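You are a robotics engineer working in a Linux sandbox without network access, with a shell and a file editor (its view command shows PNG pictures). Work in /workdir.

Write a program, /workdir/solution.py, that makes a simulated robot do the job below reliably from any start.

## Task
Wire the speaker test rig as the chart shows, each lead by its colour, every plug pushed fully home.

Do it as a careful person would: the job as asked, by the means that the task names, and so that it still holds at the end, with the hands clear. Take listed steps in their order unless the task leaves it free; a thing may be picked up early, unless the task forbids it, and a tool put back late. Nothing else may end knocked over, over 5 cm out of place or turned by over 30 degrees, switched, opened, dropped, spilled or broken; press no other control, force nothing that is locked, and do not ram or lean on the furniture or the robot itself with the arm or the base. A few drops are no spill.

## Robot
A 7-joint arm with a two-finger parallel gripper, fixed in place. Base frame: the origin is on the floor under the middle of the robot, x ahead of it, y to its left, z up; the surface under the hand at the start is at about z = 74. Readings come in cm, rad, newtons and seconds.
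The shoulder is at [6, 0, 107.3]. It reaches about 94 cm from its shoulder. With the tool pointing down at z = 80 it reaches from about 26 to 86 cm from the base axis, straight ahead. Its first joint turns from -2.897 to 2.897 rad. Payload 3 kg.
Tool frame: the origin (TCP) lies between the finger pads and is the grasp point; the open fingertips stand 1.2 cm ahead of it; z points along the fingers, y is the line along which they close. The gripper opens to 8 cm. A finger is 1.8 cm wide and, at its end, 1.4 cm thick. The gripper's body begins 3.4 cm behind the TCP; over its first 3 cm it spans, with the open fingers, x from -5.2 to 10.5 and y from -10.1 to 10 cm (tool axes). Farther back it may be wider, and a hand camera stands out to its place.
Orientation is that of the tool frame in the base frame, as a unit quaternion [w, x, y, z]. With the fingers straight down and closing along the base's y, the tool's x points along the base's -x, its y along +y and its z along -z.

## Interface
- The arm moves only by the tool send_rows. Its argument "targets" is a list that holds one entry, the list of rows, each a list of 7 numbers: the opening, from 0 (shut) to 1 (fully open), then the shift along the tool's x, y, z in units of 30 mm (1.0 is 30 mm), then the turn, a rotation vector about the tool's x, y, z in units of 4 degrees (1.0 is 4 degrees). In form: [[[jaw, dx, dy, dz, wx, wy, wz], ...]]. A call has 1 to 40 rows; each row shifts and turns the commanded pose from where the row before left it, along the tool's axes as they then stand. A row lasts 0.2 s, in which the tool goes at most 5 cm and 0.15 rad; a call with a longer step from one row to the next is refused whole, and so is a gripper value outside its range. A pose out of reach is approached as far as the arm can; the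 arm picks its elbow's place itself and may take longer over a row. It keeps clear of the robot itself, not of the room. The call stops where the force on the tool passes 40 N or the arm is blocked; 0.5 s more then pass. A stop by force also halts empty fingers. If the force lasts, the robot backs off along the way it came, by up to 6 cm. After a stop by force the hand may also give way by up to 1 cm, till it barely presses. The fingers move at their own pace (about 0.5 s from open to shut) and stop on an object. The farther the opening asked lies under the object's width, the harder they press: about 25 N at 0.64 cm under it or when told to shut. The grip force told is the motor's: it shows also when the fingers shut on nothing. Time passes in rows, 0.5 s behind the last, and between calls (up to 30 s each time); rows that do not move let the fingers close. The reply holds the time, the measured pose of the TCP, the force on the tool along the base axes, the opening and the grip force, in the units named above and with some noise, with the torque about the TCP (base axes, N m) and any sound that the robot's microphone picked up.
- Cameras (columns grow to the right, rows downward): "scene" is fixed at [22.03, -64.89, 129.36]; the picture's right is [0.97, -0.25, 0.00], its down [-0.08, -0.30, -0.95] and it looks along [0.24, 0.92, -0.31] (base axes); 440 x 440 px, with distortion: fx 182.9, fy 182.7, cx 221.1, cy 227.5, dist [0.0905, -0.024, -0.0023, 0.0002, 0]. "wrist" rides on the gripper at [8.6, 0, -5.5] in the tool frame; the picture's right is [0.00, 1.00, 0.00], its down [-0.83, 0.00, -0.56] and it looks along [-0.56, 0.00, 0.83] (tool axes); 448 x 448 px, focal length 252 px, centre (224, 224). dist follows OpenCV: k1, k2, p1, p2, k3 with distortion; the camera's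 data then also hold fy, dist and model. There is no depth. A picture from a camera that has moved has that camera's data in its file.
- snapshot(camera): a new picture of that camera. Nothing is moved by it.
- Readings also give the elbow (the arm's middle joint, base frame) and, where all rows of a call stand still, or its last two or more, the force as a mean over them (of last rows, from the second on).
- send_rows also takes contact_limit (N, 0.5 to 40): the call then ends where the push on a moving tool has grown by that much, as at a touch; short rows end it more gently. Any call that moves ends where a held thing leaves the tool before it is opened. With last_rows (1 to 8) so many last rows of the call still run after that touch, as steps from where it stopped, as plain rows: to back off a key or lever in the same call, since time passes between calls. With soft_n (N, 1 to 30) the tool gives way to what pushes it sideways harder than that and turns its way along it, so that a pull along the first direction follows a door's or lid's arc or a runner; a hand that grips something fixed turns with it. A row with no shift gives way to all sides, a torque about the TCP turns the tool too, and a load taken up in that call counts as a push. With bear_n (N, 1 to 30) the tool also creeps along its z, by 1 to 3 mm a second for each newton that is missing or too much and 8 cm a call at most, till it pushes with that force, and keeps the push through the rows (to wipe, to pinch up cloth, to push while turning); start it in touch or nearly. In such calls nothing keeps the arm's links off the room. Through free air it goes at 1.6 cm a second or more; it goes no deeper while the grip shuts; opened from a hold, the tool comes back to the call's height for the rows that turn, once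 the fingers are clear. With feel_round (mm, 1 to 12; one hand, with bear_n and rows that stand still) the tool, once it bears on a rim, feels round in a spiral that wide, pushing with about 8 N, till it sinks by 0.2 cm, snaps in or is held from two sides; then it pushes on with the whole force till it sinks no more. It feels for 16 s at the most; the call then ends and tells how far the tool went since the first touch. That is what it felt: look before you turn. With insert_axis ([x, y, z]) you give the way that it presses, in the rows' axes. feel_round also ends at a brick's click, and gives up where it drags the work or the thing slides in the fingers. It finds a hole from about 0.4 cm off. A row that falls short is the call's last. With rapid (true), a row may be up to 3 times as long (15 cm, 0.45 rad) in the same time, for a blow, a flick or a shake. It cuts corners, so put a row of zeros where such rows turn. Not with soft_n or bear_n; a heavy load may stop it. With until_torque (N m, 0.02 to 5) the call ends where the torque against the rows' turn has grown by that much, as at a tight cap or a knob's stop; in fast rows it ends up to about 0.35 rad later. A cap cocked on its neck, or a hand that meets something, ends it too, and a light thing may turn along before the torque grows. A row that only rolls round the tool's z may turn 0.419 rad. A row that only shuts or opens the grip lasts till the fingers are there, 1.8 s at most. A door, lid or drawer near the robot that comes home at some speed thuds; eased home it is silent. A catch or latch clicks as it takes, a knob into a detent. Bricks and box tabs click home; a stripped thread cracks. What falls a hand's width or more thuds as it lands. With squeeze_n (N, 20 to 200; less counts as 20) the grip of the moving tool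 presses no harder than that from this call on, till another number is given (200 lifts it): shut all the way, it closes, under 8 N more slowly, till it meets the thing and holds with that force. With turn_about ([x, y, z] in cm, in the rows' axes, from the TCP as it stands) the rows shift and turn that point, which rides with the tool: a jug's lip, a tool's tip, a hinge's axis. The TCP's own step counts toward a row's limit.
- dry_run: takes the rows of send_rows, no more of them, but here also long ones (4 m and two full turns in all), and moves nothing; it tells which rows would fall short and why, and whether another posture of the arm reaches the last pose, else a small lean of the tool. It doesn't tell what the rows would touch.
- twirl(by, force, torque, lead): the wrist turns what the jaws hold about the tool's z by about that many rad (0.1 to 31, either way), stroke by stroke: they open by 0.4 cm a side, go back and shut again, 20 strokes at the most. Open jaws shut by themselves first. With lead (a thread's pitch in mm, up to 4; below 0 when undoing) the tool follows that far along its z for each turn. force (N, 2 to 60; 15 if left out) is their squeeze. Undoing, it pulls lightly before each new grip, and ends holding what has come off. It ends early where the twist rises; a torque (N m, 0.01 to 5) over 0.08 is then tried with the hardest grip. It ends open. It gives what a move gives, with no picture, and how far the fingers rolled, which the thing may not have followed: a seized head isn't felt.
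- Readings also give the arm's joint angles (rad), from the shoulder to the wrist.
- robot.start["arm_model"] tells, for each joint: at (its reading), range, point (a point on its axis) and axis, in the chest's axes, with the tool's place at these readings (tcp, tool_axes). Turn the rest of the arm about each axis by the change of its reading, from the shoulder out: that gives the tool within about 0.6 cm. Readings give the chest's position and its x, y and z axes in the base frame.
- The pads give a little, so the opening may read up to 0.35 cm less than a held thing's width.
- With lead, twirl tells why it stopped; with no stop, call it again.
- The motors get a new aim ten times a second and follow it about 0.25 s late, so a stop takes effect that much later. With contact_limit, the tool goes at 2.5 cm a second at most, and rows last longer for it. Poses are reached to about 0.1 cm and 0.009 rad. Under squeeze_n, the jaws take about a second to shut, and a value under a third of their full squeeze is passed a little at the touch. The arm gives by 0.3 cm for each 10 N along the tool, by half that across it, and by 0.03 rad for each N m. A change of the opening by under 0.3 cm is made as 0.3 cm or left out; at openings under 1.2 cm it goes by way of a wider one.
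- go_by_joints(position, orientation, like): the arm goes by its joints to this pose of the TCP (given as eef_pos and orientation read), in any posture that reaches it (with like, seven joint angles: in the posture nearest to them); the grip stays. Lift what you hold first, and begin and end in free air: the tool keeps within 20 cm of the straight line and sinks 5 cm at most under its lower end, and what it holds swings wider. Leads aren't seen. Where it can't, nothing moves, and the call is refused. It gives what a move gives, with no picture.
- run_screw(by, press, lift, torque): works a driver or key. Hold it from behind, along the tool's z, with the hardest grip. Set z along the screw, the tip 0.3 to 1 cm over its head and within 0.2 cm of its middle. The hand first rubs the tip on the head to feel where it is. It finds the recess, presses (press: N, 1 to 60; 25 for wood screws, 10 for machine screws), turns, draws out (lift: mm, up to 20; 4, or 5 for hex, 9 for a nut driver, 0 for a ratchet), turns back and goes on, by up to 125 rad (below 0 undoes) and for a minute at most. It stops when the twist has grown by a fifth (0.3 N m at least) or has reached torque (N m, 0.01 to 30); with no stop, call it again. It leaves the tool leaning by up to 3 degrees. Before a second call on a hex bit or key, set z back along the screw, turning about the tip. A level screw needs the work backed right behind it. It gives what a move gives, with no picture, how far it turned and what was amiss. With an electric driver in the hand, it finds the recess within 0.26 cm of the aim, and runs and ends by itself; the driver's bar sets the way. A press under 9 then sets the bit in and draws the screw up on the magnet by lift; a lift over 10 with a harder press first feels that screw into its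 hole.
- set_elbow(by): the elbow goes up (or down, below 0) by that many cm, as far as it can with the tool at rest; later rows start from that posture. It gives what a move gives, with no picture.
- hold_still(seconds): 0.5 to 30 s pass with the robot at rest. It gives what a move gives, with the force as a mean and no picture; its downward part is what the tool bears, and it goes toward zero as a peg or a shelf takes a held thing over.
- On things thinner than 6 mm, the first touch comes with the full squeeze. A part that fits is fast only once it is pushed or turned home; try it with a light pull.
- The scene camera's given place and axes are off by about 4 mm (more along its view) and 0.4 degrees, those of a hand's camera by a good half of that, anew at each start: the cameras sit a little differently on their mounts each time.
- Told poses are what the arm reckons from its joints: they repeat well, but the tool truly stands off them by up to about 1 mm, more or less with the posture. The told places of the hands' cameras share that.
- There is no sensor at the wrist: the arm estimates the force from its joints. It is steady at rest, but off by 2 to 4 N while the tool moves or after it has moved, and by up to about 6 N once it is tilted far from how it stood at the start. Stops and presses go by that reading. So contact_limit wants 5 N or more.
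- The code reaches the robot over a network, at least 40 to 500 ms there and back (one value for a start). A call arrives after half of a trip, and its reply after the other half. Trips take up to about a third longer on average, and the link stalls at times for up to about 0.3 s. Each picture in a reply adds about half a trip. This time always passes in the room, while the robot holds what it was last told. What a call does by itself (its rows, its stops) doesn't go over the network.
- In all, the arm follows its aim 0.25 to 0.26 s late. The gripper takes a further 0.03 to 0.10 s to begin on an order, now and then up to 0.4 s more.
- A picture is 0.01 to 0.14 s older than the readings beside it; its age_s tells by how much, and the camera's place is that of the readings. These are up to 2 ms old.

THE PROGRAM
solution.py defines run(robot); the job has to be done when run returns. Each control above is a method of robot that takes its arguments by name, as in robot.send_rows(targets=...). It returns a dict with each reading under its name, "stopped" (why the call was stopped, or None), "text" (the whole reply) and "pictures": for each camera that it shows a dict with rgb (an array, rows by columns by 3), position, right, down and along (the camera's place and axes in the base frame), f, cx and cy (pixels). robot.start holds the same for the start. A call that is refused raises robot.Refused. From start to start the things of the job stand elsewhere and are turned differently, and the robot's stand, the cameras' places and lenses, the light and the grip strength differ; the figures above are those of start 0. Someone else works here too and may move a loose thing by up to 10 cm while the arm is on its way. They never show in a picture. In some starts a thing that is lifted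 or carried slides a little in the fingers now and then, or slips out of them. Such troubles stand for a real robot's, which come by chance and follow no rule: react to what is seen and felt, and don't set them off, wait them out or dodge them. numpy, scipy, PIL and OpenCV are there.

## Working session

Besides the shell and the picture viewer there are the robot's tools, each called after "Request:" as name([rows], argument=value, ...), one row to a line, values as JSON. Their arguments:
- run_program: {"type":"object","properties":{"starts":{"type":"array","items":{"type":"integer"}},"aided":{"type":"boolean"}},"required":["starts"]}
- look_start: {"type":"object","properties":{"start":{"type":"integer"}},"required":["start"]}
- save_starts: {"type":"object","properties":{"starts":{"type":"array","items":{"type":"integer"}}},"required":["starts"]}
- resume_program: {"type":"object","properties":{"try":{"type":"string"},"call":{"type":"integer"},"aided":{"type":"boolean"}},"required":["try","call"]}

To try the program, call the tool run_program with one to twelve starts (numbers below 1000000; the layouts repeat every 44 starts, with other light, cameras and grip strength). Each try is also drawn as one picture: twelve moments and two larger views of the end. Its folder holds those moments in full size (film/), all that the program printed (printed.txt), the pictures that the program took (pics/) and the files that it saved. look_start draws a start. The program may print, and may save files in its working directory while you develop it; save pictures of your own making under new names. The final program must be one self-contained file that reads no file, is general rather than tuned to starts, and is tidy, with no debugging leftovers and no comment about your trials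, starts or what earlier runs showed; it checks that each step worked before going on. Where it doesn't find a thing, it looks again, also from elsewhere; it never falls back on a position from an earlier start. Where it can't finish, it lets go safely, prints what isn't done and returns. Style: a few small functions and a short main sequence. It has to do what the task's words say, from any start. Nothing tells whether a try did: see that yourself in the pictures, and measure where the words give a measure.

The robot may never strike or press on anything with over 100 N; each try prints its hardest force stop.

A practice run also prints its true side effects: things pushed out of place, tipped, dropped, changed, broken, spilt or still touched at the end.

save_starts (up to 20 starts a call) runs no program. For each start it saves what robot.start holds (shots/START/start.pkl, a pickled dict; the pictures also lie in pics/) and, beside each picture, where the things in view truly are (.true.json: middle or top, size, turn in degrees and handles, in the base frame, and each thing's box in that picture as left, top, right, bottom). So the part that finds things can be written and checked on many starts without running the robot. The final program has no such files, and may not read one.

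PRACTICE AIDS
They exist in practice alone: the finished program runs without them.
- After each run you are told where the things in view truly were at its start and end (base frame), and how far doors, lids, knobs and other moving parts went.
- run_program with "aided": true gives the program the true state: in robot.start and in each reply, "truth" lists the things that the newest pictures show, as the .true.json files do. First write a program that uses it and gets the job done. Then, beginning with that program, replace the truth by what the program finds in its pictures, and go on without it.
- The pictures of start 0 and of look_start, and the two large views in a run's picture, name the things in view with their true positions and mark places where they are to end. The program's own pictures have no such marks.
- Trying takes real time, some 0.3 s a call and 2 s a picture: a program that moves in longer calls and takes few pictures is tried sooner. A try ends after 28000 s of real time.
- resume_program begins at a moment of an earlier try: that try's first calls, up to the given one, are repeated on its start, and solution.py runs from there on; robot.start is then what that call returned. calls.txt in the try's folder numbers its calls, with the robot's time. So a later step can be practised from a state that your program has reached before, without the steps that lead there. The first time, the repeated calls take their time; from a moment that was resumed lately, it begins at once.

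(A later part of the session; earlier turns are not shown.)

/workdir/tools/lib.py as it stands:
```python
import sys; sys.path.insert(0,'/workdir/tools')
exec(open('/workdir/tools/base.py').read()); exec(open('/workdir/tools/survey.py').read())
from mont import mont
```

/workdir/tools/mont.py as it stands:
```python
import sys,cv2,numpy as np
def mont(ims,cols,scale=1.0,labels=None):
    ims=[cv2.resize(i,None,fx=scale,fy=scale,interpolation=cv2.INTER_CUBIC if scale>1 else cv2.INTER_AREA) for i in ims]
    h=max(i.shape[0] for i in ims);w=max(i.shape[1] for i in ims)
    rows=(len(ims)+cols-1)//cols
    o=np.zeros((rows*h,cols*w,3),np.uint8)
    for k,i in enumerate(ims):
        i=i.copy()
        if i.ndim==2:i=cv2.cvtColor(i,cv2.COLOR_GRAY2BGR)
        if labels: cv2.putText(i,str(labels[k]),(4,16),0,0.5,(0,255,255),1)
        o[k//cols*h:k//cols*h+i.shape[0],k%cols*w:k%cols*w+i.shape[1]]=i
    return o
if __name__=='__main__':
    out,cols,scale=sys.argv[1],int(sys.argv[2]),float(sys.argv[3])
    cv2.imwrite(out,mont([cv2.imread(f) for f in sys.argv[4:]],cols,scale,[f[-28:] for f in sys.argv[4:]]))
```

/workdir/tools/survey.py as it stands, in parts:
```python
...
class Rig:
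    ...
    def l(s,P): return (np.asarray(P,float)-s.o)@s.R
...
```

```bash
cd /workdir; grep -vE "in hand" runs/010_start9/printed.txt | cut -c1-110 | head -52;  grep -E "^cal|^rig|==|lost|result|^down|^lift|^carry|^lower" runs/010_start31/printed.txt | cut -c1-110|head -16; python3 - <<'E'
exec(open('tools/lib.py').read())
L=pickle.load(open('runs/010_start9/log.pkl','rb'))
O=[l for l in L if l['tag']=='over'][4::2]
cv2.imwrite('v/a.png',mont([l['pic']['rgb'][::-1,::-1,::-1][100:] for l in O],4,1.0,list(range(30))))
E
```

```text
rig 8.9 [59.1  1.1  0. ] -0.5
cal [58.87  1.12  0.  ] 0.01 [-0.1  -0.19 -0.64] [-0.06  0.04 -0.27] 29 0.18
== white -> 2 cost 0.77 [ -8.  -17.5  74.7] 25
 grip 24.993490529064474 15 0 1.33 31.6
  feel [ 2.08 -0.05  0.02] [0.83, -0.01, 0.02] stopped in row 3: it sank and bears again, or is held from t
  push [ 0.13 -0.1   0.01] [-27.3   0.6   4.4] None
  result [ 0.13 -0.12  0.  ]
== red -> 3 cost 0.76 [-11.6  -6.8  74.7] -12
 grip -12.006509470935526 15 0 1.33 31.8
  feel [ 2.16 -0.05 -0.  ] [1.76, -0.03, 0.04] stopped in row 3: it sank and bears again, or is held from t
  push [ 0.18 -0.04 -0.05] [-23.8   1.    3.3] None
  result [ 0.13 -0.12  0.  ]
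== red -> 1 cost 0.67 [-9.6 -1.1 74.7] 39
 grip 38.99349052906447 15 0 1.33 32.0
  feel [ 2.14 -0.09 -0.01] [0.84, 0.01, 0.05] stopped in row 3: it sank and bears again, or is held from t
  push [ 0.18 -0.11 -0.02] [-27.   -0.2   5.3] None
  result [ 0.13 -0.12  0.  ]
== white -> 0 cost 0.65 [ -5.  -23.4  74.7] 2
 grip 1.9934905290644735 15 0 1.33 31.1
  feel [ 2.17 -0.03 -0.06] [1.83, -0.05, 0.06] stopped in row 3: it sank and bears again, or is held from t
  push [ 0.2  -0.03 -0.06] [-25.1  -0.5   5.6] None
  result [ 0.13 -0.12  0.  ]
== green -> 9 cost 0.56 [ -7.2 -43.7  74.7] 11
 grip 10.993490529064474 15 0 1.33 31.8
  feel [ 1.12 -0.14  0.02] [0.55, 0.0, 0.03] stopped in row 3: it sank and bears again, or is held from t
  push [ 0.16 -0.2   0.01] [-24.3  11.3   4.6] None
  result [ 0.13 -0.12  0.  ]
== yellow -> 5 cost 0.48 [ -8.9 -31.3  74.7] 20
 grip 19.993490529064474 15 0 1.33 32.2
  feel [ 2.1  -0.11  0.02] [0.82, -0.02, 0.06] stopped in row 3: it sank and bears again, or is held from t
  push [ 0.15 -0.13 -0.02] [-25.3   3.2   4.2] None
  result [ 0.13 -0.12  0.  ]
== blue -> 4 cost 0.14 [-18.8 -41.4  74.7] 36
 grip 35.99349052906447 15 0 1.33 32.1
  feel [ 2.07 -0.05  0.04] [0.76, 0.0, 0.01] stopped in row 3: it sank and bears again, or is held from t
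  push [ 0.16 -0.09  0.01] [-21.9   1.8   3.7] None
  result [ 0.13 -0.12  0.  ]
== yellow -> 7 cost 0.07 [ -5.3 -40.1  74.7] -16
 grip -16.006509470935526 15 0 1.33 32.0
  feel [ 2.15 -0.13  0.02] [0.83, -0.02, 0.01] stopped in row 3: it sank and bears again, or is held from t
  push [ 0.17 -0.16  0.01] [-20.9   5.1   4.8] None
  result [ 0.13 -0.12  0.  ]
== blue -> 6 cost 0.08 [ -9.3 -54.7  74.8] -28
 grip -28.006509470935526 15 0 1.87 32.1
  feel [ 2.06 -0.13  0.02] [0.9, -0.05, 0.08] stopped in row 3: it sank and bears again, or is held from t
  push [ 0.16 -0.17 -0.03] [-19.9   4.5   3.1] None
  result [ 0.13 -0.12  0.  ]
== green -> 8 cost 0.01 [-14.9 -43.4  75.2] -144
 grip -144.0065094709355 15 0 1.36 32.1
  feel [ 0.57 -0.21  0.68] [0.36, -0.14, 0.76] stopped in row 3: it sank and bears again, or is held from t
  push [-0.7  -0.24  0.66] [-3.4  4.8  1.2] None
  result [-3.57 -1.02 -3.1 ]
rig 5.9 [48.7 56.9  0. ] 44.7
cal [48.24 56.49  0.  ] 44.91 [-0.03 -0.07  0.39] [ 0.01 -0.06 -0.11] 28 0.65
== white -> 2 cost 0.70 [-14.7 -15.   74.7] -10
  result [-0.05  0.18  0.  ]
== red -> 3 cost 0.59 [-18.6  -9.5  74.7] -4
  result [-0.04  0.15  0.  ]
== red -> 1 cost 0.55 [-16.1  -2.6  74.7] 54
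  result [0.   0.16 0.  ]
== white -> 0 cost 0.55 [ -8.2 -24.5  74.7] -41
down 138.8 [59.67, 33.35, 76.45] [0.128, -0.036, 0.991, 0.005] F [-0.6, -1.4, 1.3] T [0.35, 0.08, -0.03] 3.1 0
  result [-0.07  0.18  0.  ]
== yellow -> 5 cost 0.45 [-10.5 -28.1  74.7] 8
  result [-0.03  0.2   0.  ]
== blue -> 4 cost 0.33 [-15.9 -40.5  74.7] 22
  result [0.04 0.15 0.  ]
== blue -> 6 cost 0.21 [-13.2 -46.7  74.7] 13
```

View /workdir/v/a.png

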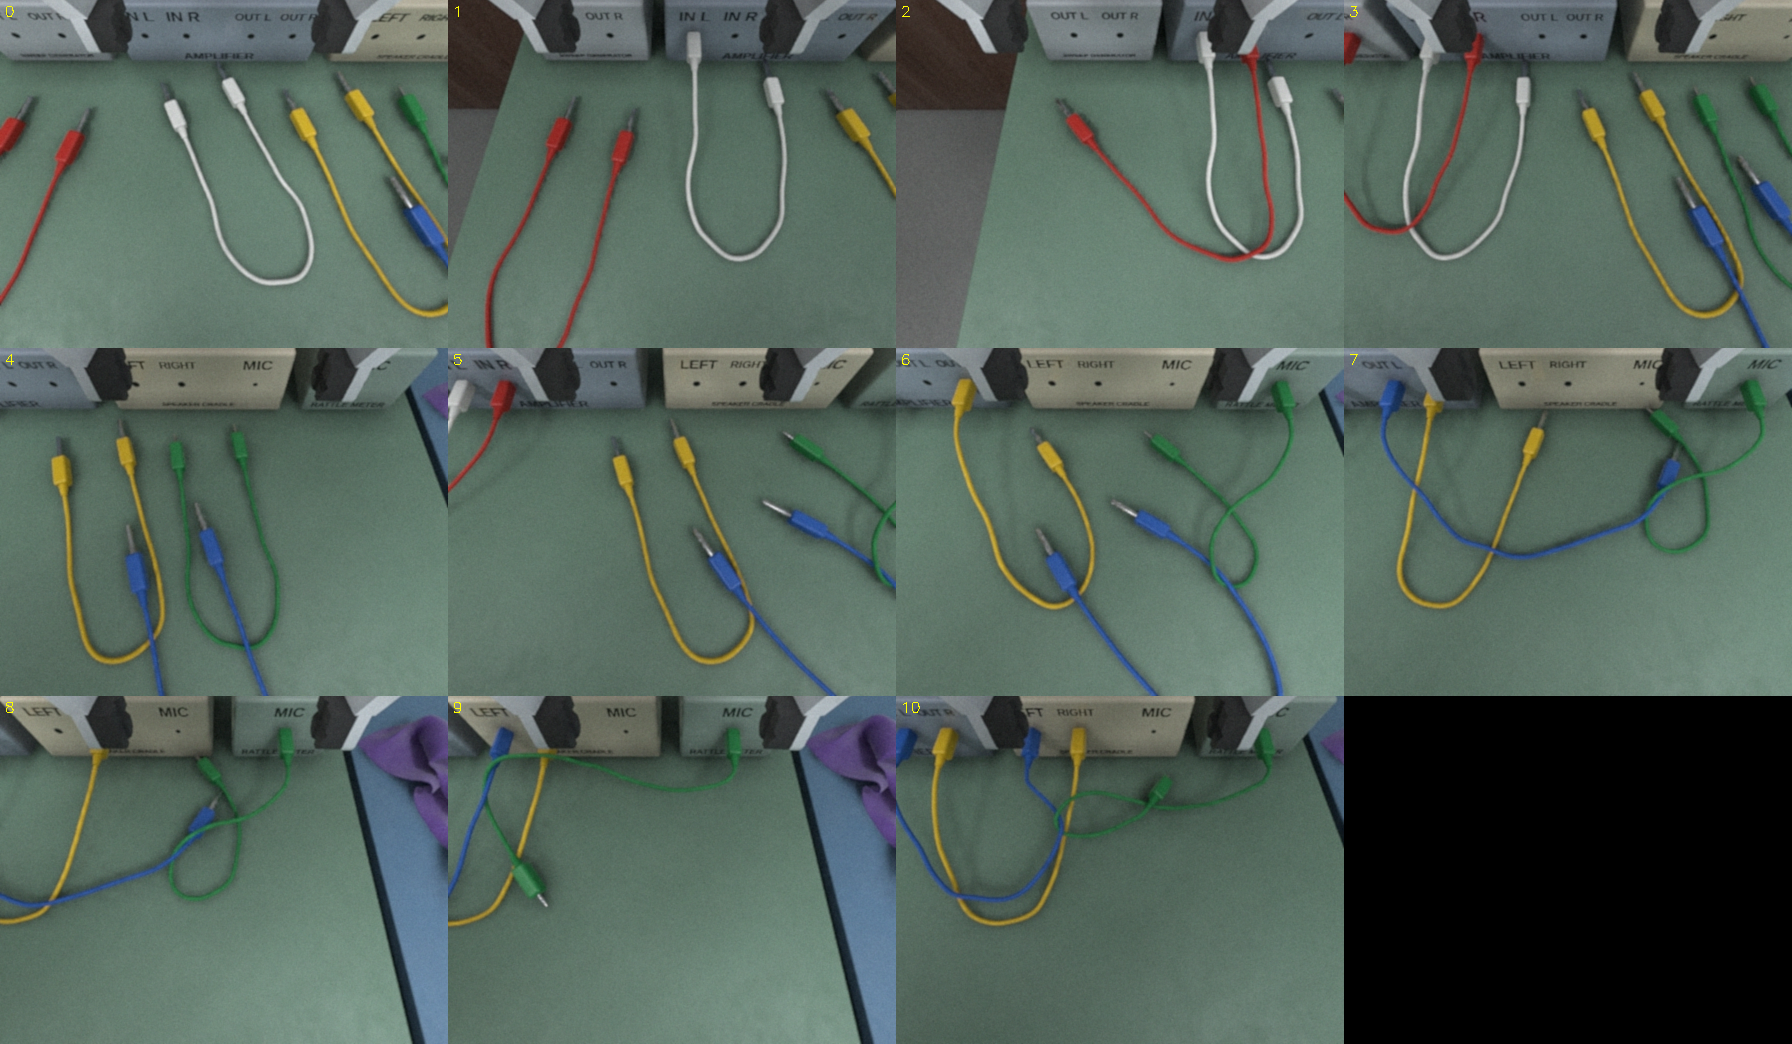

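```bash
cd /workdir; for d in runs/010_start9 runs/010_start31; do stat -c '%y %n' $d/solution.py $d/log.pkl $d/film.png; ls $d/pics/*.png | wc -l; done; grep -A10 "white -> 0" runs/010_start31/printed.txt | cut -c1-100; python3 - <<'E'
exec(open('tools/lib.py').read())
ims=[];lab=[]
for d in ['010_start9','010_start31']:
    L=pickle.load(open(f'runs/{d}/log.pkl','rb'))
    O=[l for l in L if l['tag']=='pre'][:10]
    ims+=[l['pic']['rgb'][::-1,::-1,::-1][50:190,164:284] for l in O]
cv2.imwrite('v/a.png',mont(ims,7,2.2,list(range(30))))
E
```

```text
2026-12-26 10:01:37.796595974 +0000 runs/010_start9/solution.py
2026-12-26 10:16:14.452645382 +0000 runs/010_start9/log.pkl
1970-01-01 00:00:00.000000000 +0000 runs/010_start9/film.png
120
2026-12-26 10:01:37.884608410 +0000 runs/010_start31/solution.py
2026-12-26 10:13:38.924638822 +0000 runs/010_start31/log.pkl
1970-01-01 00:00:00.000000000 +0000 runs/010_start31/film.png
115
== white -> 0 cost 0.55 [ -8.2 -24.5  74.7] -41
down 138.8 [59.67, 33.35, 76.45] [0.128, -0.036, 0.991, 0.005] F [-0.6, -1.4, 1.3] T [0.35, 0.08, -0
 grip -40.909527430876864 15 0 1.26 35.0
  in hand [ 1.23 -0.02 -1.79] 90 -41
  in hand [ 1.28 -0.05 -1.74] 90 -41
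  in hand [ 1.27  0.02 -1.8 ] 93 -1
  in hand [ 1.29 -0.01 -1.82] 93 -1
  feel [ 1.94  0.13 -0.  ] [0.76, 0.8, 0.21] stopped in row 3: it sank and bears again, or is held f
  push [ 0.18  0.2  -0.06] [-29.3  -0.    5.5] None
  in hand [ 1.05  0.   -1.72] 90 0
  result [-0.07  0.18  0.  ]
```

View /workdir/v/a.png

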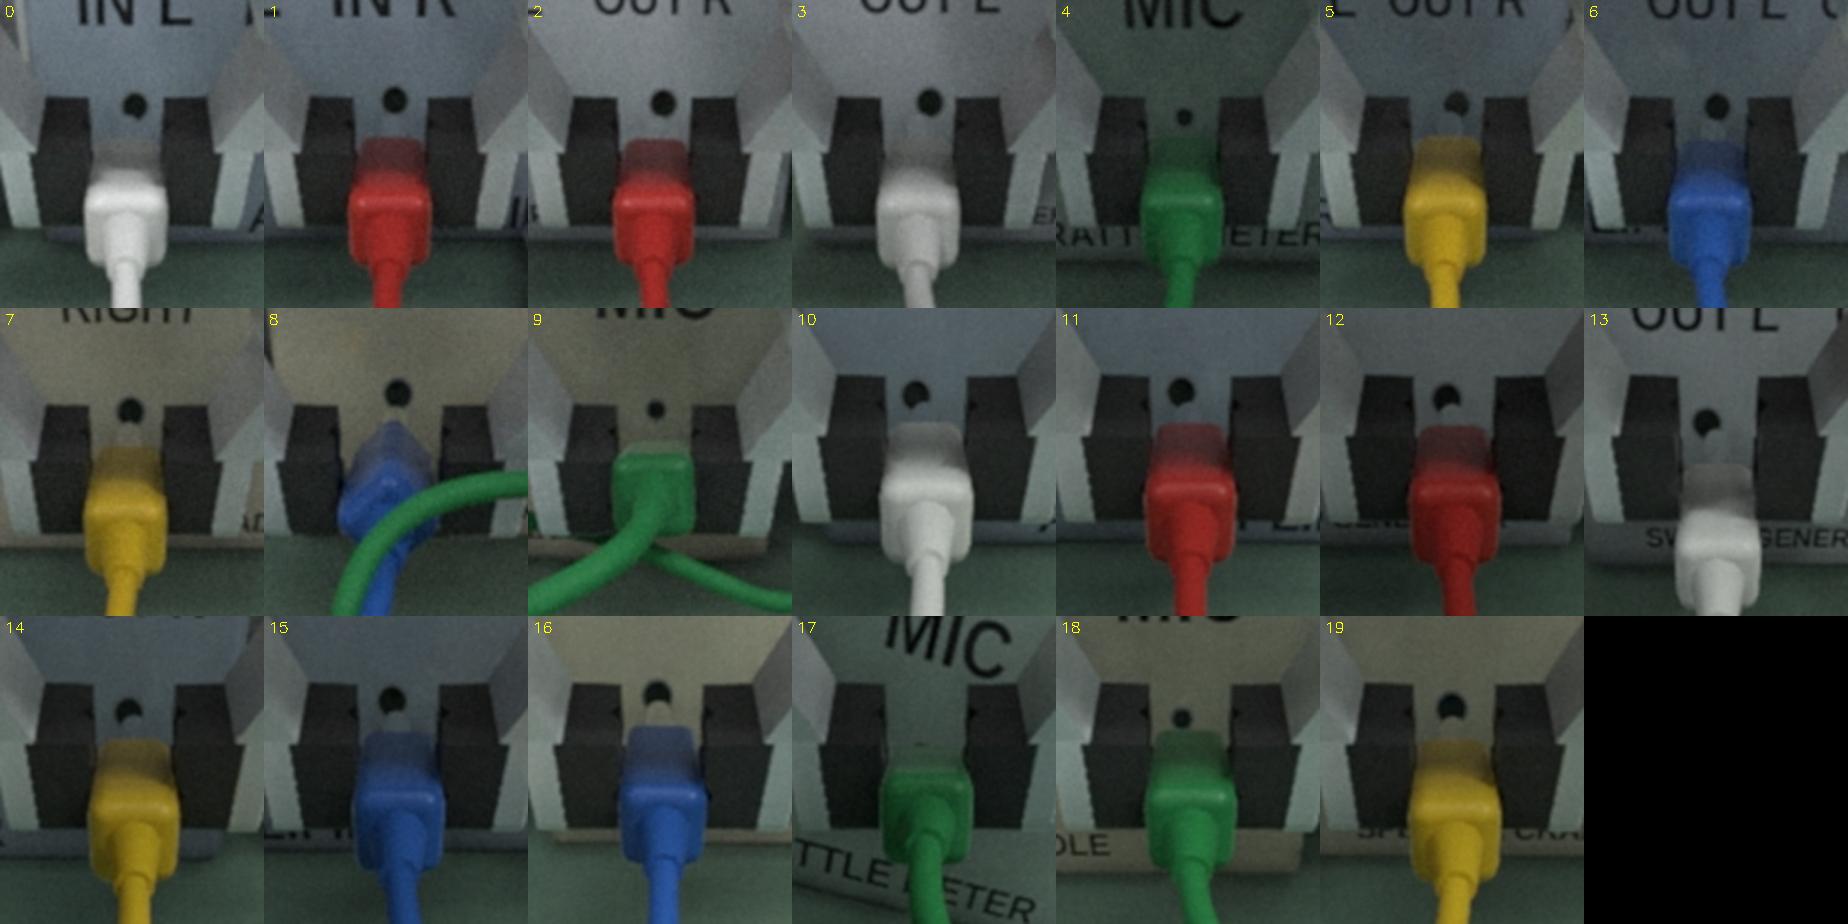

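```bash
cd /workdir && ls && ls tools runs && cat tools/base.py && cat tools/survey.py
```

```text
pics
runs
shots
solution.py
start0
tools
v
runs:
002_start1
005_start9
006_start9
007_start9
008_start9
009_start17
009_start31
010_start31
010_start9

tools:
aided.py
base.py
geo.py
lib.py
mont.py
rig0.py
survey.py
t1.py
import numpy as np, cv2, pickle, os, sys, time
from scipy.spatial.transform import Rotation as Rot

def rot_of(r):
    w,x,y,z=r['orientation']; return Rot.from_quat([x,y,z,w]).as_matrix()
def tool_rot(yaw,tilt=0.0,roll=0.0):
    """yaw: heading of 'ahead' (deg); tilt: fingers lean ahead (deg)"""
    return Rot.from_euler('ZYX',[yaw,-tilt,roll],degrees=True).as_matrix()@np.diag([-1.,1,-1])
class Arm:
    def __init__(s,robot):
        s.robot=robot; s.r=robot.start; s.jaw=1.0; s.log=[]; s.sync()
    def sync(s): s.cp=s.p; s.cR=s.R
    @property
    def p(s): return np.array(s.r['eef_pos'],float)
    @property
    def R(s): return rot_of(s.r)
    def rows(s,p,R,jaw,step=4.5,turn=0.13):
        p0=s.cp; R0=s.cR
        w=Rot.from_matrix(R0.T@R).as_rotvec(); d=np.asarray(p,float)-p0
        n=int(max(1,np.ceil(np.linalg.norm(d)/step),np.ceil(np.linalg.norm(w)/turn)))
        out=[]
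        for i in range(n):
            Ri=R0@Rot.from_rotvec(w*i/n).as_matrix()
            out.append([jaw,*(Ri.T@d/n/3.0),*(np.degrees(w/n)/4)])
        s.cp=np.array(p,float); s.cR=R
        return [[float(v) for v in r] for r in out]
    def send(s,rows,**k):
        s.r=s.robot.send_rows(targets=[rows],**k)
        if s.r['stopped'] or 'bear_n' in k or 'soft_n' in k: s.sync()
        return s.r
    def go(s,p=None,R=None,jaw=None,step=4.5,turn=0.13,**k):
        if jaw is not None: s.jaw=jaw
        R=s.cR if R is None else R
        p=s.cp if p is None else p
        rows=s.rows(p,R,s.jaw,step,turn)
        for i in range(0,len(rows),40):
            if s.send(rows[i:i+40],**k)['stopped']: break
        return s.r
    def still(s,n=2,**k): return s.send([[s.jaw,0,0,0,0,0,0]]*n,**k)
    def snap(s,cam='wrist',tag=''):
        r=s.robot.snapshot(camera=cam); pic=r['pictures'][cam]
        s.truth=r.get('truth')
        s.log.append(dict(tag=tag,cam=cam,pic=pic,truth=s.truth,r={k:v for k,v in s.r.items() if k!='pictures'}))
        return pic
    def save(s): pickle.dump(s.log,open('log.pkl','wb'))
KNOWN=('time_s','eef_pos','orientation','contact_force','wrist_torque','opening','grasp_force','joint','elbow','chest')
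def show(t,r): print(t,r['time_s'],r['eef_pos'],r['orientation'],'F',r['contact_force'],'T',r['wrist_torque'],r['opening'],r['grasp_force'],[l for l in r['text'].split('\n') if not l.startswith(KNOWN)])
def plugs(truth,c): return [t for t in truth if t['name']==c+' plug']
def brief(P): return [(t['centre'],t['yaw'],t['tilt']) for t in P]
from scipy.optimize import least_squares
BENCH=74.0; SOCK_Z=78.5
SOCK=np.array([0,5,14,18.5,25.5,30,39,44,52,63.5])
SOCK_R=np.array([0.33]*8+[0.19]*2)
def yaw_rot(deg): return Rot.from_euler('z',deg,degrees=True).as_matrix()
class View:
    def __init__(s,pic,fix=np.zeros(6)):
        s.pic=pic; s.rgb=pic['rgb']; s.f=pic['f']; s.c=np.array([pic['cx'],pic['cy']])-0.5
        A=np.array([pic['right'],pic['down'],pic['along']],float).T
        s.pos=np.array(pic['position'],float)+A@fix[:3]; s.A=A@Rot.from_rotvec(fix[3:]).as_matrix()
    def project(s,P):
        q=(np.asarray(P,float)-s.pos)@s.A
        return s.c+s.f*q[...,:2]/np.maximum(q[...,2:],0.1)
    def on_plane(s,uv,n,c):
        uv=np.asarray(uv,float); d=np.concatenate([(uv-s.c)/s.f,np.ones_like(uv[...,:1])],-1)@s.A.T
        return s.pos+d*((c-s.pos@n)/(d@n))[...,None]
    def sample(s,P,img=None):
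        uv=s.project(P).astype(np.float32)
        return cv2.remap(s.rgb if img is None else img,uv[...,0],uv[...,1],cv2.INTER_LINEAR,borderMode=cv2.BORDER_REPLICATE)
class Rig:
    def __init__(s,x,y,yaw): s.o=np.array([x,y,0.]); s.yaw=yaw; s.R=yaw_rot(yaw)
    def w(s,P): return np.asarray(P,float)@s.R.T+s.o
    def l(s,P): return (np.asarray(P,float)-s.o)@s.R
    def sock(s,i): return s.w([0,-SOCK[i],SOCK_Z])
def dark_spots(rgb):
    g=np.log(cv2.cvtColor(rgb,cv2.COLOR_RGB2GRAY).astype(np.float32)+8)
    out=[]; ang=np.linspace(0,2*np.pi,16,endpoint=False); sm=cv2.GaussianBlur(g,(0,0),0.7)
    for s in (1.0,1.6,2.5):
        d=cv2.GaussianBlur(g,(0,0),2*s)-cv2.GaussianBlur(g,(0,0),s)
        v,u=np.nonzero((d==cv2.dilate(d,np.ones((5,5))))&(d>0.025))
        if not len(u): continue
        ring=cv2.remap(sm,(u[:,None]+2.8*s*np.cos(ang)).astype(np.float32),(v[:,None]+2.8*s*np.sin(ang)).astype(np.float32),cv2.INTER_LINEAR,borderMode=cv2.BORDER_REPLICATE)
        lo=ring.min(1)-sm[v,u]; hi=np.median(ring,1)-sm[v,u]; ok=(lo>0.1)&(lo>0.6*hi)
        out+=list(zip(u[ok],v[ok],d[v,u][ok]))
    out.sort(key=lambda t:-t[2]); keep=[]
    for o in out:
        if all(np.hypot(o[0]-k[0],o[1]-k[1])>4 for k in keep): keep.append(o[:2])
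    return np.array(keep,float).reshape(-1,2)
def match_row(view):
    pts=view.on_plane(dark_spots(view.rgb),np.array([0,0,1.]),SOCK_Z)[:,:2]; cam=view.pos[:2]
    best=(0,None)
    for i in range(len(pts)):
        for j in range(len(pts)):
            d=pts[j]-pts[i]; L=np.hypot(*d)
            if L<8 or L>62: continue
            e=d/L; n=np.array([-e[1],e[0]]); rel=pts-pts[i]; near=np.abs(rel@n)<0.5
            if (pts[i]-cam)@n<5 or near.sum()<4: continue
            s=rel[near]@e
            for a,b in zip(*np.nonzero(np.abs(SOCK[None]-SOCK[:,None]-L)<0.04*L+0.2)):
                err=np.abs(s[:,None]*(SOCK[b]-SOCK[a])/L+SOCK[a]-SOCK).min(0)
                sc=np.maximum(0,1-(err/0.5)**2).sum()
                if sc>best[0]: best=(sc,Rig(*(pts[i]+d/2-e*(SOCK[a]+SOCK[b])/2),np.degrees(np.arctan2(n[1],n[0]))))
    return best
def find_hole(view,rig,i,reach=1.0):
    px=0.04; r=SOCK_R[i]; n=int((reach+2.2*r)/px); t=np.arange(-n,n+1)*px
    Y,Z=np.meshgrid(t,t); P=rig.w(np.stack([0*Y,Y-SOCK[i],Z+SOCK_Z],-1))
    g=np.log(view.sample(P,cv2.cvtColor(view.rgb,cv2.COLOR_RGB2GRAY).astype(np.float32))+8)
    m=int(2.2*r/px); k=np.hypot(*np.meshgrid(*[np.arange(-m,m+1)*px]*2))
    T=np.clip((k-r)/0.12+0.5,0,1).astype(np.float32)
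    sc=cv2.matchTemplate(g,T,cv2.TM_CCOEFF_NORMED)
    _,best,_,(x,y)=cv2.minMaxLoc(sc)
    if not(0<x<sc.shape[1]-1 and 0<y<sc.shape[0]-1): return None
    sub=lambda a,b,c:0.5*(a-c)/min(a-2*b+c,-1e-9)
    q=rig.w([0,t[x+m]+px*sub(*sc[y,x-1:x+2])-SOCK[i],t[y+m]+px*sub(*sc[y-1:y+2,x])+SOCK_Z])
    uv=view.project(q); patch=g[y:y+2*m+1,x:x+2*m+1]
    if best<0.7 or patch[k>1.5*r].mean()-patch[k<0.5*r].mean()<0.15 or not(8<uv[0]<440 and 8<uv[1]<420): return None
    return q,uv,best
def adjust(pics,rig,fix=np.zeros(6)):
    for reach in (1.4,0.5,0.3):
        obs=[]
        for k,pic in enumerate(pics):
            v=View(pic,fix)
            for i in range(10):
                if np.linalg.norm(rig.sock(i)-v.pos)<38:
                    h=find_hole(v,rig,i,reach)
                    if h: obs.append((k,i,h[1]))
        def res(x):
            V=[View(p,x[3:]) for p in pics]; g=Rig(*x[:3])
            return np.concatenate([V[k].project(g.sock(i))-uv for k,i,uv in obs]+[x[3:6]/0.5,x[6:]/0.006])
        sol=least_squares(res,[*rig.o[:2],rig.yaw,*fix],loss='soft_l1',f_scale=1.0,x_scale=[1,1,1,1,1,1,.03,.03,.03])
        rig=Rig(*sol.x[:3]); fix=sol.x[3:]
    return rig,fix,obs,sol.fun[:-6].reshape(-1,2)
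def find_rig(a):
    sc,rig=match_row(View(a.robot.start['pictures']['wrist']))
    az=np.degrees(np.arctan2(a.p[1],a.p[0]))
    for h in sorted((-30,0,25,50,-60,75),key=lambda h:abs(h-az-10)):
        if sc>5.5: break
        a.go(yaw_rot(h)@[46,0,104],tool_rot(h,8)); sc,rig=match_row(View(a.snap(tag='search')))
    print('rig',round(sc,1),rig.o.round(1),round(rig.yaw,1))
    return rig
CAL=[(-9,-9,86,25,0),(-8,-13,88,-25,25),(-8,-26,86,25,20),(-9,-32,88,-10,-5),(-8,-46,86,-30,10),(-8,-52,88,10,25)]
def survey(a):
    rig=find_rig(a); pics=[]
    for X,Y,Z,h,t in CAL:
        r=a.go(rig.w([X,Y,Z]),tool_rot(rig.yaw+h,t)); pics.append(a.snap(tag='cal'))
        if r['stopped']: show('cal',r)
    rig,fix,obs,res=adjust(pics,rig)
    print('cal',rig.o.round(2),round(rig.yaw,2),fix[:3].round(2),np.degrees(fix[3:]).round(2),len(obs),np.sqrt((res**2).mean()).round(2))
    return rig,fix
```

```bash
cd /workdir && cat tools/aided.py && cat tools/lib.py tools/mont.py && cat shots/0/*.true.json | head -c 5000; ls shots/0 shots/0/*
```

```text
from functools import lru_cache
WIRING={'white':(0,2),'red':(1,3),'blue':(4,6),'yellow':(5,7),'green':(8,9)}
PIN={c:3.0 for c in WIRING}; PIN['green']=1.4
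def unit(h): return np.array([np.cos(np.radians(h)),np.sin(np.radians(h)),0])
def seg_dist(p,a,b):
    t=np.clip((p-a)@(b-a)/((b-a)@(b-a)),0,1); return np.linalg.norm(p-a-t*(b-a))
def plan(loose,free,apex):
    moves=[(i,s) for i,p in enumerate(loose) for s in free if s in WIRING[p['c']]]
    cover={}
    for i,s in moves:
        a0=np.array([0,-SOCK[s]]); a1=np.array([-7,-SOCK[s]]); a2=apex[loose[i]['c']]
        cover[i,s]=[np.exp(-(min(seg_dist(q['g'][:2],a0,a1),seg_dist(q['g'][:2],a1,a2))/3)**2) for q in loose]
    @lru_cache(None)
    def best(done,used):
        opts=[(0.004*abs(loose[i]['g'][1]+SOCK[s])+sum(cover[i,s][j] for j in range(len(loose)) if j!=i and not done>>j&1)+best(done|1<<i,used|1<<s)[0],i,s) for i,s in moves if not done>>i&1 and not used>>s&1]
        return min(opts) if opts else (0,None,None)
    return best(0,0)
HAND=np.array([(x,y,z) for x,y,z in [(-1.7,10,-3.4),(-3.2,10,-9),(-5.2,2,-4.4)]]+[(-1.7,-10,-3.4),(-3.2,-10,-9),(-5.2,-2,-4.4)])
def reachable(a,p,R):
    cp,cR=a.cp,a.cR; rows=a.rows(p,R,a.jaw,step=400,turn=6); a.cp,a.cR=cp,cR
    return 'short' not in a.robot.dry_run(targets=[rows])['text']
def tool(rig,h,t,roll=0): return rig.R@Rot.from_euler('x',roll,degrees=True).as_matrix()@tool_rot(h,t)
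def see(a,rig):
    out=[]
    for t in a.truth:
        if 'plug' in t['name']:
            c=t['name'].split()[0]; h=(t['yaw']+90-rig.yaw+180)%360-180; m=rig.l(t['centre'])
            out.append(dict(c=c,h=h,m=m,tilt=t['tilt'],g=m+unit(h)*(t['size'][2]/2-PIN[c]-2.0)))
    return out
def look(a,rig,Y):
    Y=np.clip(Y,-57,0)
    for t in (-10,0,10):
        p=rig.w([-12+0.3*(t+10),Y,92]); R=tool(rig,0,t)
        if reachable(a,p,R): break
    a.go(p,R); a.snap(tag='over'); return see(a,rig)
def run(robot):
    a=Arm(robot)
    try: work(a)
    finally: a.save()
def work(a):
    rig,fix=survey(a); a.log.append(dict(tag='rig',rig=[*rig.o[:2],rig.yaw],fix=fix))
    a.go(rig.w([-5,-31,106]),tool_rot(rig.yaw,40)); a.snap(tag='chart')
    known=[]; free=set(range(10))
    def merge(new):
        for c in WIRING:
            n=[p for p in new if p['c']==c and p['m'][2]<77.5]; k=sum(s in free for s in WIRING[c])
            if len(n)>=k: known[:]=[p for p in known if p['c']!=c]+n
            else:
                for p in n:
                    old=sorted([q for q in known if q['c']==c],key=lambda q:np.linalg.norm(q['m']-p['m']))
                    if old and (len(old)>=k or np.linalg.norm(old[0]['m']-p['m'])<3): known[:]=[q for q in known if q is not old[0]]
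                    known.append(p)
    for Y in (-55,-32,-9): merge(look(a,rig,Y))
    apex={c:np.mean([p['g']-20*unit(p['h']) for p in known if p['c']==c],0)[:2] for c in WIRING}
    for it in range(14):
        if not free: break
        cost,i,s=plan(known,free,apex); p=known[i]
        look(a,rig,p['g'][1]+5); new=look(a,rig,p['g'][1]-5); merge(new)
        cand=[q for q in known if q['c']==p['c']]; p=min(cand,key=lambda q:np.linalg.norm(q['m']-p['m'])); c=p['c']
        print('==',c,'->',s,'cost %.2f'%cost,p['g'].round(1),round(p['h']))
        for t,roll in ((15,0),(20,0),(20,-8),(20,-15),(24,-15),(27,-18)):
            if reachable(a,rig.w([0.5,-SOCK[s],79.4]),tool(rig,0,t,roll)): break
        g=p['g'].copy(); found=None
        for tt,dh in sorted([(tt,dh) for tt in (t,max(t,20),max(t,25)) for dh in (0,10,20,30)],key=lambda v:v[0]+v[1]):
            h=p['h']-np.clip(p['h'],-dh,dh)
            if (HAND@tool_rot(h,tt).T)[:,0].max()+g[0]<-0.4: found=(h,tt); break
        if not found: print('no grasp'); free.discard(s); known[:]=[q for q in known if q is not p]; continue
        h,t=found; g[2]=75.55+0.005*t; R=tool(rig,h,t)
        a.go(rig.w(g+[0,0,8]),R,jaw=0.38); a.go(rig.w(g+[0,0,4.5]),R); a.snap(tag='above')
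        r=a.go(rig.w(g),R,step=0.5,contact_limit=8)
        if r['stopped']: show('down',r)
        a.snap(tag='around'); a.jaw=0; r=a.still(); a.snap(tag='shut'); print(' grip',h,t,roll,r['opening'],r['grasp_force'])
        def inhand():
            q=min([q for q in see(a,rig) if q['c']==c],key=lambda q:np.linalg.norm(q['g']-rig.l(a.p)))
            m=a.R.T@(rig.w(q['m'])-a.p); print('  in hand',(tool_rot(0,t)@m).round(2),q['tilt'],round(q['h'])); return m
        m0=inhand()
        r=a.go(a.cp+[0,0,7],R,step=0.5,contact_limit=10); a.snap(tag='lift'); inhand()
        if r['stopped']: show('lift',r)
        R=tool(rig,0,t,roll); half=(PIN[c]+4.6)/2
        def tcp(x,dz=0): return rig.w([x-half,-SOCK[s],SOCK_Z+dz])-R@m
        m=m0
        r=a.go(tcp(-2,3.3),R,step=0.5,contact_limit=10)
        if r['stopped']: show('carry',r)
        r=a.go(tcp(-2),R,step=0.5,contact_limit=10)
        if r['stopped']: show('lower',r)
        a.snap(tag='pre'); m=inhand()
        if a.r['opening']<1 or np.linalg.norm(m-m0)>1.5:
            print('lost'); a.go(jaw=0.38); a.go(a.cp+[0,0,9],jaw=0.38); a.go(jaw=1); continue
        a.go(tcp(-0.3),R,step=0.5); a.snap(tag='near'); inhand()
        r=a.still(3,bear_n=14,feel_round=5,insert_axis=[float(v) for v in R.T@rig.R[:,0]])
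        print('  feel',(rig.l(a.p)-rig.l(tcp(0))).round(2),r.get('the tool went since the first touch'),r['stopped'][:60])
        depth=(rig.l(a.p)-rig.l(tcp(0)))[0]
        if depth>0.4:
            a.go(a.cp+rig.R[:,0]*(PIN[c]-depth+0.95),R,step=0.2); r=a.still(3)
            print('  push',(rig.l(a.p)-rig.l(tcp(PIN[c]))).round(2),(rig.R.T@r['contact_force']).round(1),r['stopped'])
        a.snap(tag='pushed'); inhand()
        a.go(a.p,R); a.go(jaw=0.32); a.go(a.cp+[0,0,4],step=1); a.snap(tag='left')
        q=min([q for q in see(a,rig) if q['c']==c],key=lambda q:np.linalg.norm(q['m']-[-1,-SOCK[s],SOCK_Z]))
        e=q['m']-[PIN[c]-half,-SOCK[s],SOCK_Z]; print('  result',e.round(2))
        a.go(a.cp+[0,0,6],jaw=1)
        known[:]=[q for q in known if q is not p]
        if np.linalg.norm(e)<2: free.discard(s)
        else: known.append(p)
    for Y in (-55,-32,-9): look(a,rig,Y)
import sys; sys.path.insert(0,'/workdir/tools')
exec(open('/workdir/tools/base.py').read()); exec(open('/workdir/tools/survey.py').read())
from mont import mont
import sys,cv2,numpy as np
def mont(ims,cols,scale=1.0,labels=None):
    ims=[cv2.resize(i,None,fx=scale,fy=scale,interpolation=cv2.INTER_CUBIC if scale>1 else cv2.INTER_AREA) for i in ims]
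    h=max(i.shape[0] for i in ims);w=max(i.shape[1] for i in ims)
    rows=(len(ims)+cols-1)//cols
    o=np.zeros((rows*h,cols*w,3),np.uint8)
    for k,i in enumerate(ims):
        i=i.copy()
        if i.ndim==2:i=cv2.cvtColor(i,cv2.COLOR_GRAY2BGR)
        if labels: cv2.putText(i,str(labels[k]),(4,16),0,0.5,(0,255,255),1)
        o[k//cols*h:k//cols*h+i.shape[0],k%cols*w:k%cols*w+i.shape[1]]=i
    return o
if __name__=='__main__':
    out,cols,scale=sys.argv[1],int(sys.argv[2]),float(sys.argv[3])
    cv2.imwrite(out,mont([cv2.imread(f) for f in sys.argv[4:]],cols,scale,[f[-28:] for f in sys.argv[4:]]))
shots/0/start.pkl

shots/0:
pics
start.pkl

shots/0/pics:
000_scene.json
000_scene.png
000_scene.true.json
000_wrist.json
000_wrist.png
000_wrist.true.jsoncat: 'shots/0/*.true.json': No such file or directory
```

```bash
cd /workdir && cat shots/0/pics/000_wrist.true.json | head -c 3500; echo; cat > /tmp/m.py <<'E'
exec(open('tools/lib.py').read())
for st in (9,31):
    L=pickle.load(open(f'runs/010_start{st}/log.pkl','rb'))
    ov=[e for e in L if e['tag']=='over']
    ims=[e['pic']['rgb'][::-1,::-1,::-1] for e in ov[:9]]
    cv2.imwrite(f'v/ov{st}.png',mont(ims,3,1.0))
E
python3 /tmp/m.py
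```

```text
{"time_s": 0.0, "things": [{"name": "white lead", "centre": [39.8, 27.5, 74.3], "corners": [[33.6, 25.0, 74.2], [36.6, 21.3, 74.2], [48.5, 31.3, 74.7], [43.8, 36.0, 74.7]], "top_z": 74.7, "box": [364, 26, 448, 151]}, {"name": "white plug", "centre": [51.1, 33.7, 74.7], "size": [1.4, 1.4, 7.6], "yaw": -48.0, "tilt": 90, "foot_top_z": [74.0, 75.4], "box": [407, 149, 429, 185]}, {"name": "red lead", "centre": [30.5, 28.0, 74.3], "corners": [[27.1, 21.9, 74.2], [31.1, 20.9, 74.2], [34.5, 36.1, 74.7], [30.8, 36.9, 74.7]], "top_z": 74.7, "box": [377, 0, 448, 32]}, {"name": "blue lead", "centre": [61.6, 2.7, 74.4], "corners": [[55.6, -0.3, 74.2], [60.0, -4.0, 74.5], [69.6, 7.6, 74.7], [64.0, 11.8, 74.7]], "top_z": 74.7, "box": [183, 191, 271, 257]}, {"name": "blue plug", "centre": [66.1, 14.8, 74.7], "size": [1.4, 1.4, 7.6], "yaw": -36.0, "tilt": 90, "foot_top_z": [74.0, 75.4], "box": [270, 232, 300, 252]}, {"name": "blue plug", "centre": [71.7, 10.6, 74.7], "size": [1.4, 1.4, 7.6], "yaw": -36.0, "tilt": 90, "foot_top_z": [74.0, 75.4], "box": [246, 255, 276, 273]}, {"name": "yellow lead", "centre": [44.8, 16.6, 74.3], "corners": [[40.4, 11.2, 74.2], [54.2, 17.6, 74.7], [51.0, 23.8, 74.7], [37.9, 15.6, 74.2]], "top_z": 74.7, "box": [281, 67, 357, 185]}, {"name": "yellow plug", "centre": [54.2, 25.4, 74.7], "size": [1.4, 1.4, 7.6], "yaw": -63.0, "tilt": 90, "foot_top_z": [74.0, 75.4], "box": [352, 165, 366, 204]}, {"name": "yellow plug", "centre": [57.4, 19.2, 74.7], "size": [1.4, 1.4, 7.6], "yaw": -63.0, "tilt": 90, "foot_top_z": [74.0, 75.4], "box": [310, 184, 326, 220]}, {"name": "green lead", "centre": [67.8, 2.6, 74.3], "corners": [[62.2, -1.3, 74.2], [77.1, 1.2, 74.7], [75.5, 8.0, 74.7], [61.5, 4.1, 74.2]], "top_z": 74.7, "box": [197, 217, 249, 283]}, {"name":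 "green plug", "centre": [78.2, 8.8, 74.7], "size": [1.4, 1.4, 6.0], "yaw": -75.0, "tilt": 90, "foot_top_z": [74.0, 75.4], "box": [246, 277, 255, 295]}, {"name": "green plug", "centre": [79.8, 2.0, 74.7], "size": [1.4, 1.4, 6.0], "yaw": -74.0, "tilt": 90, "foot_top_z": [74.0, 75.4], "box": [214, 282, 224, 300]}]}
```

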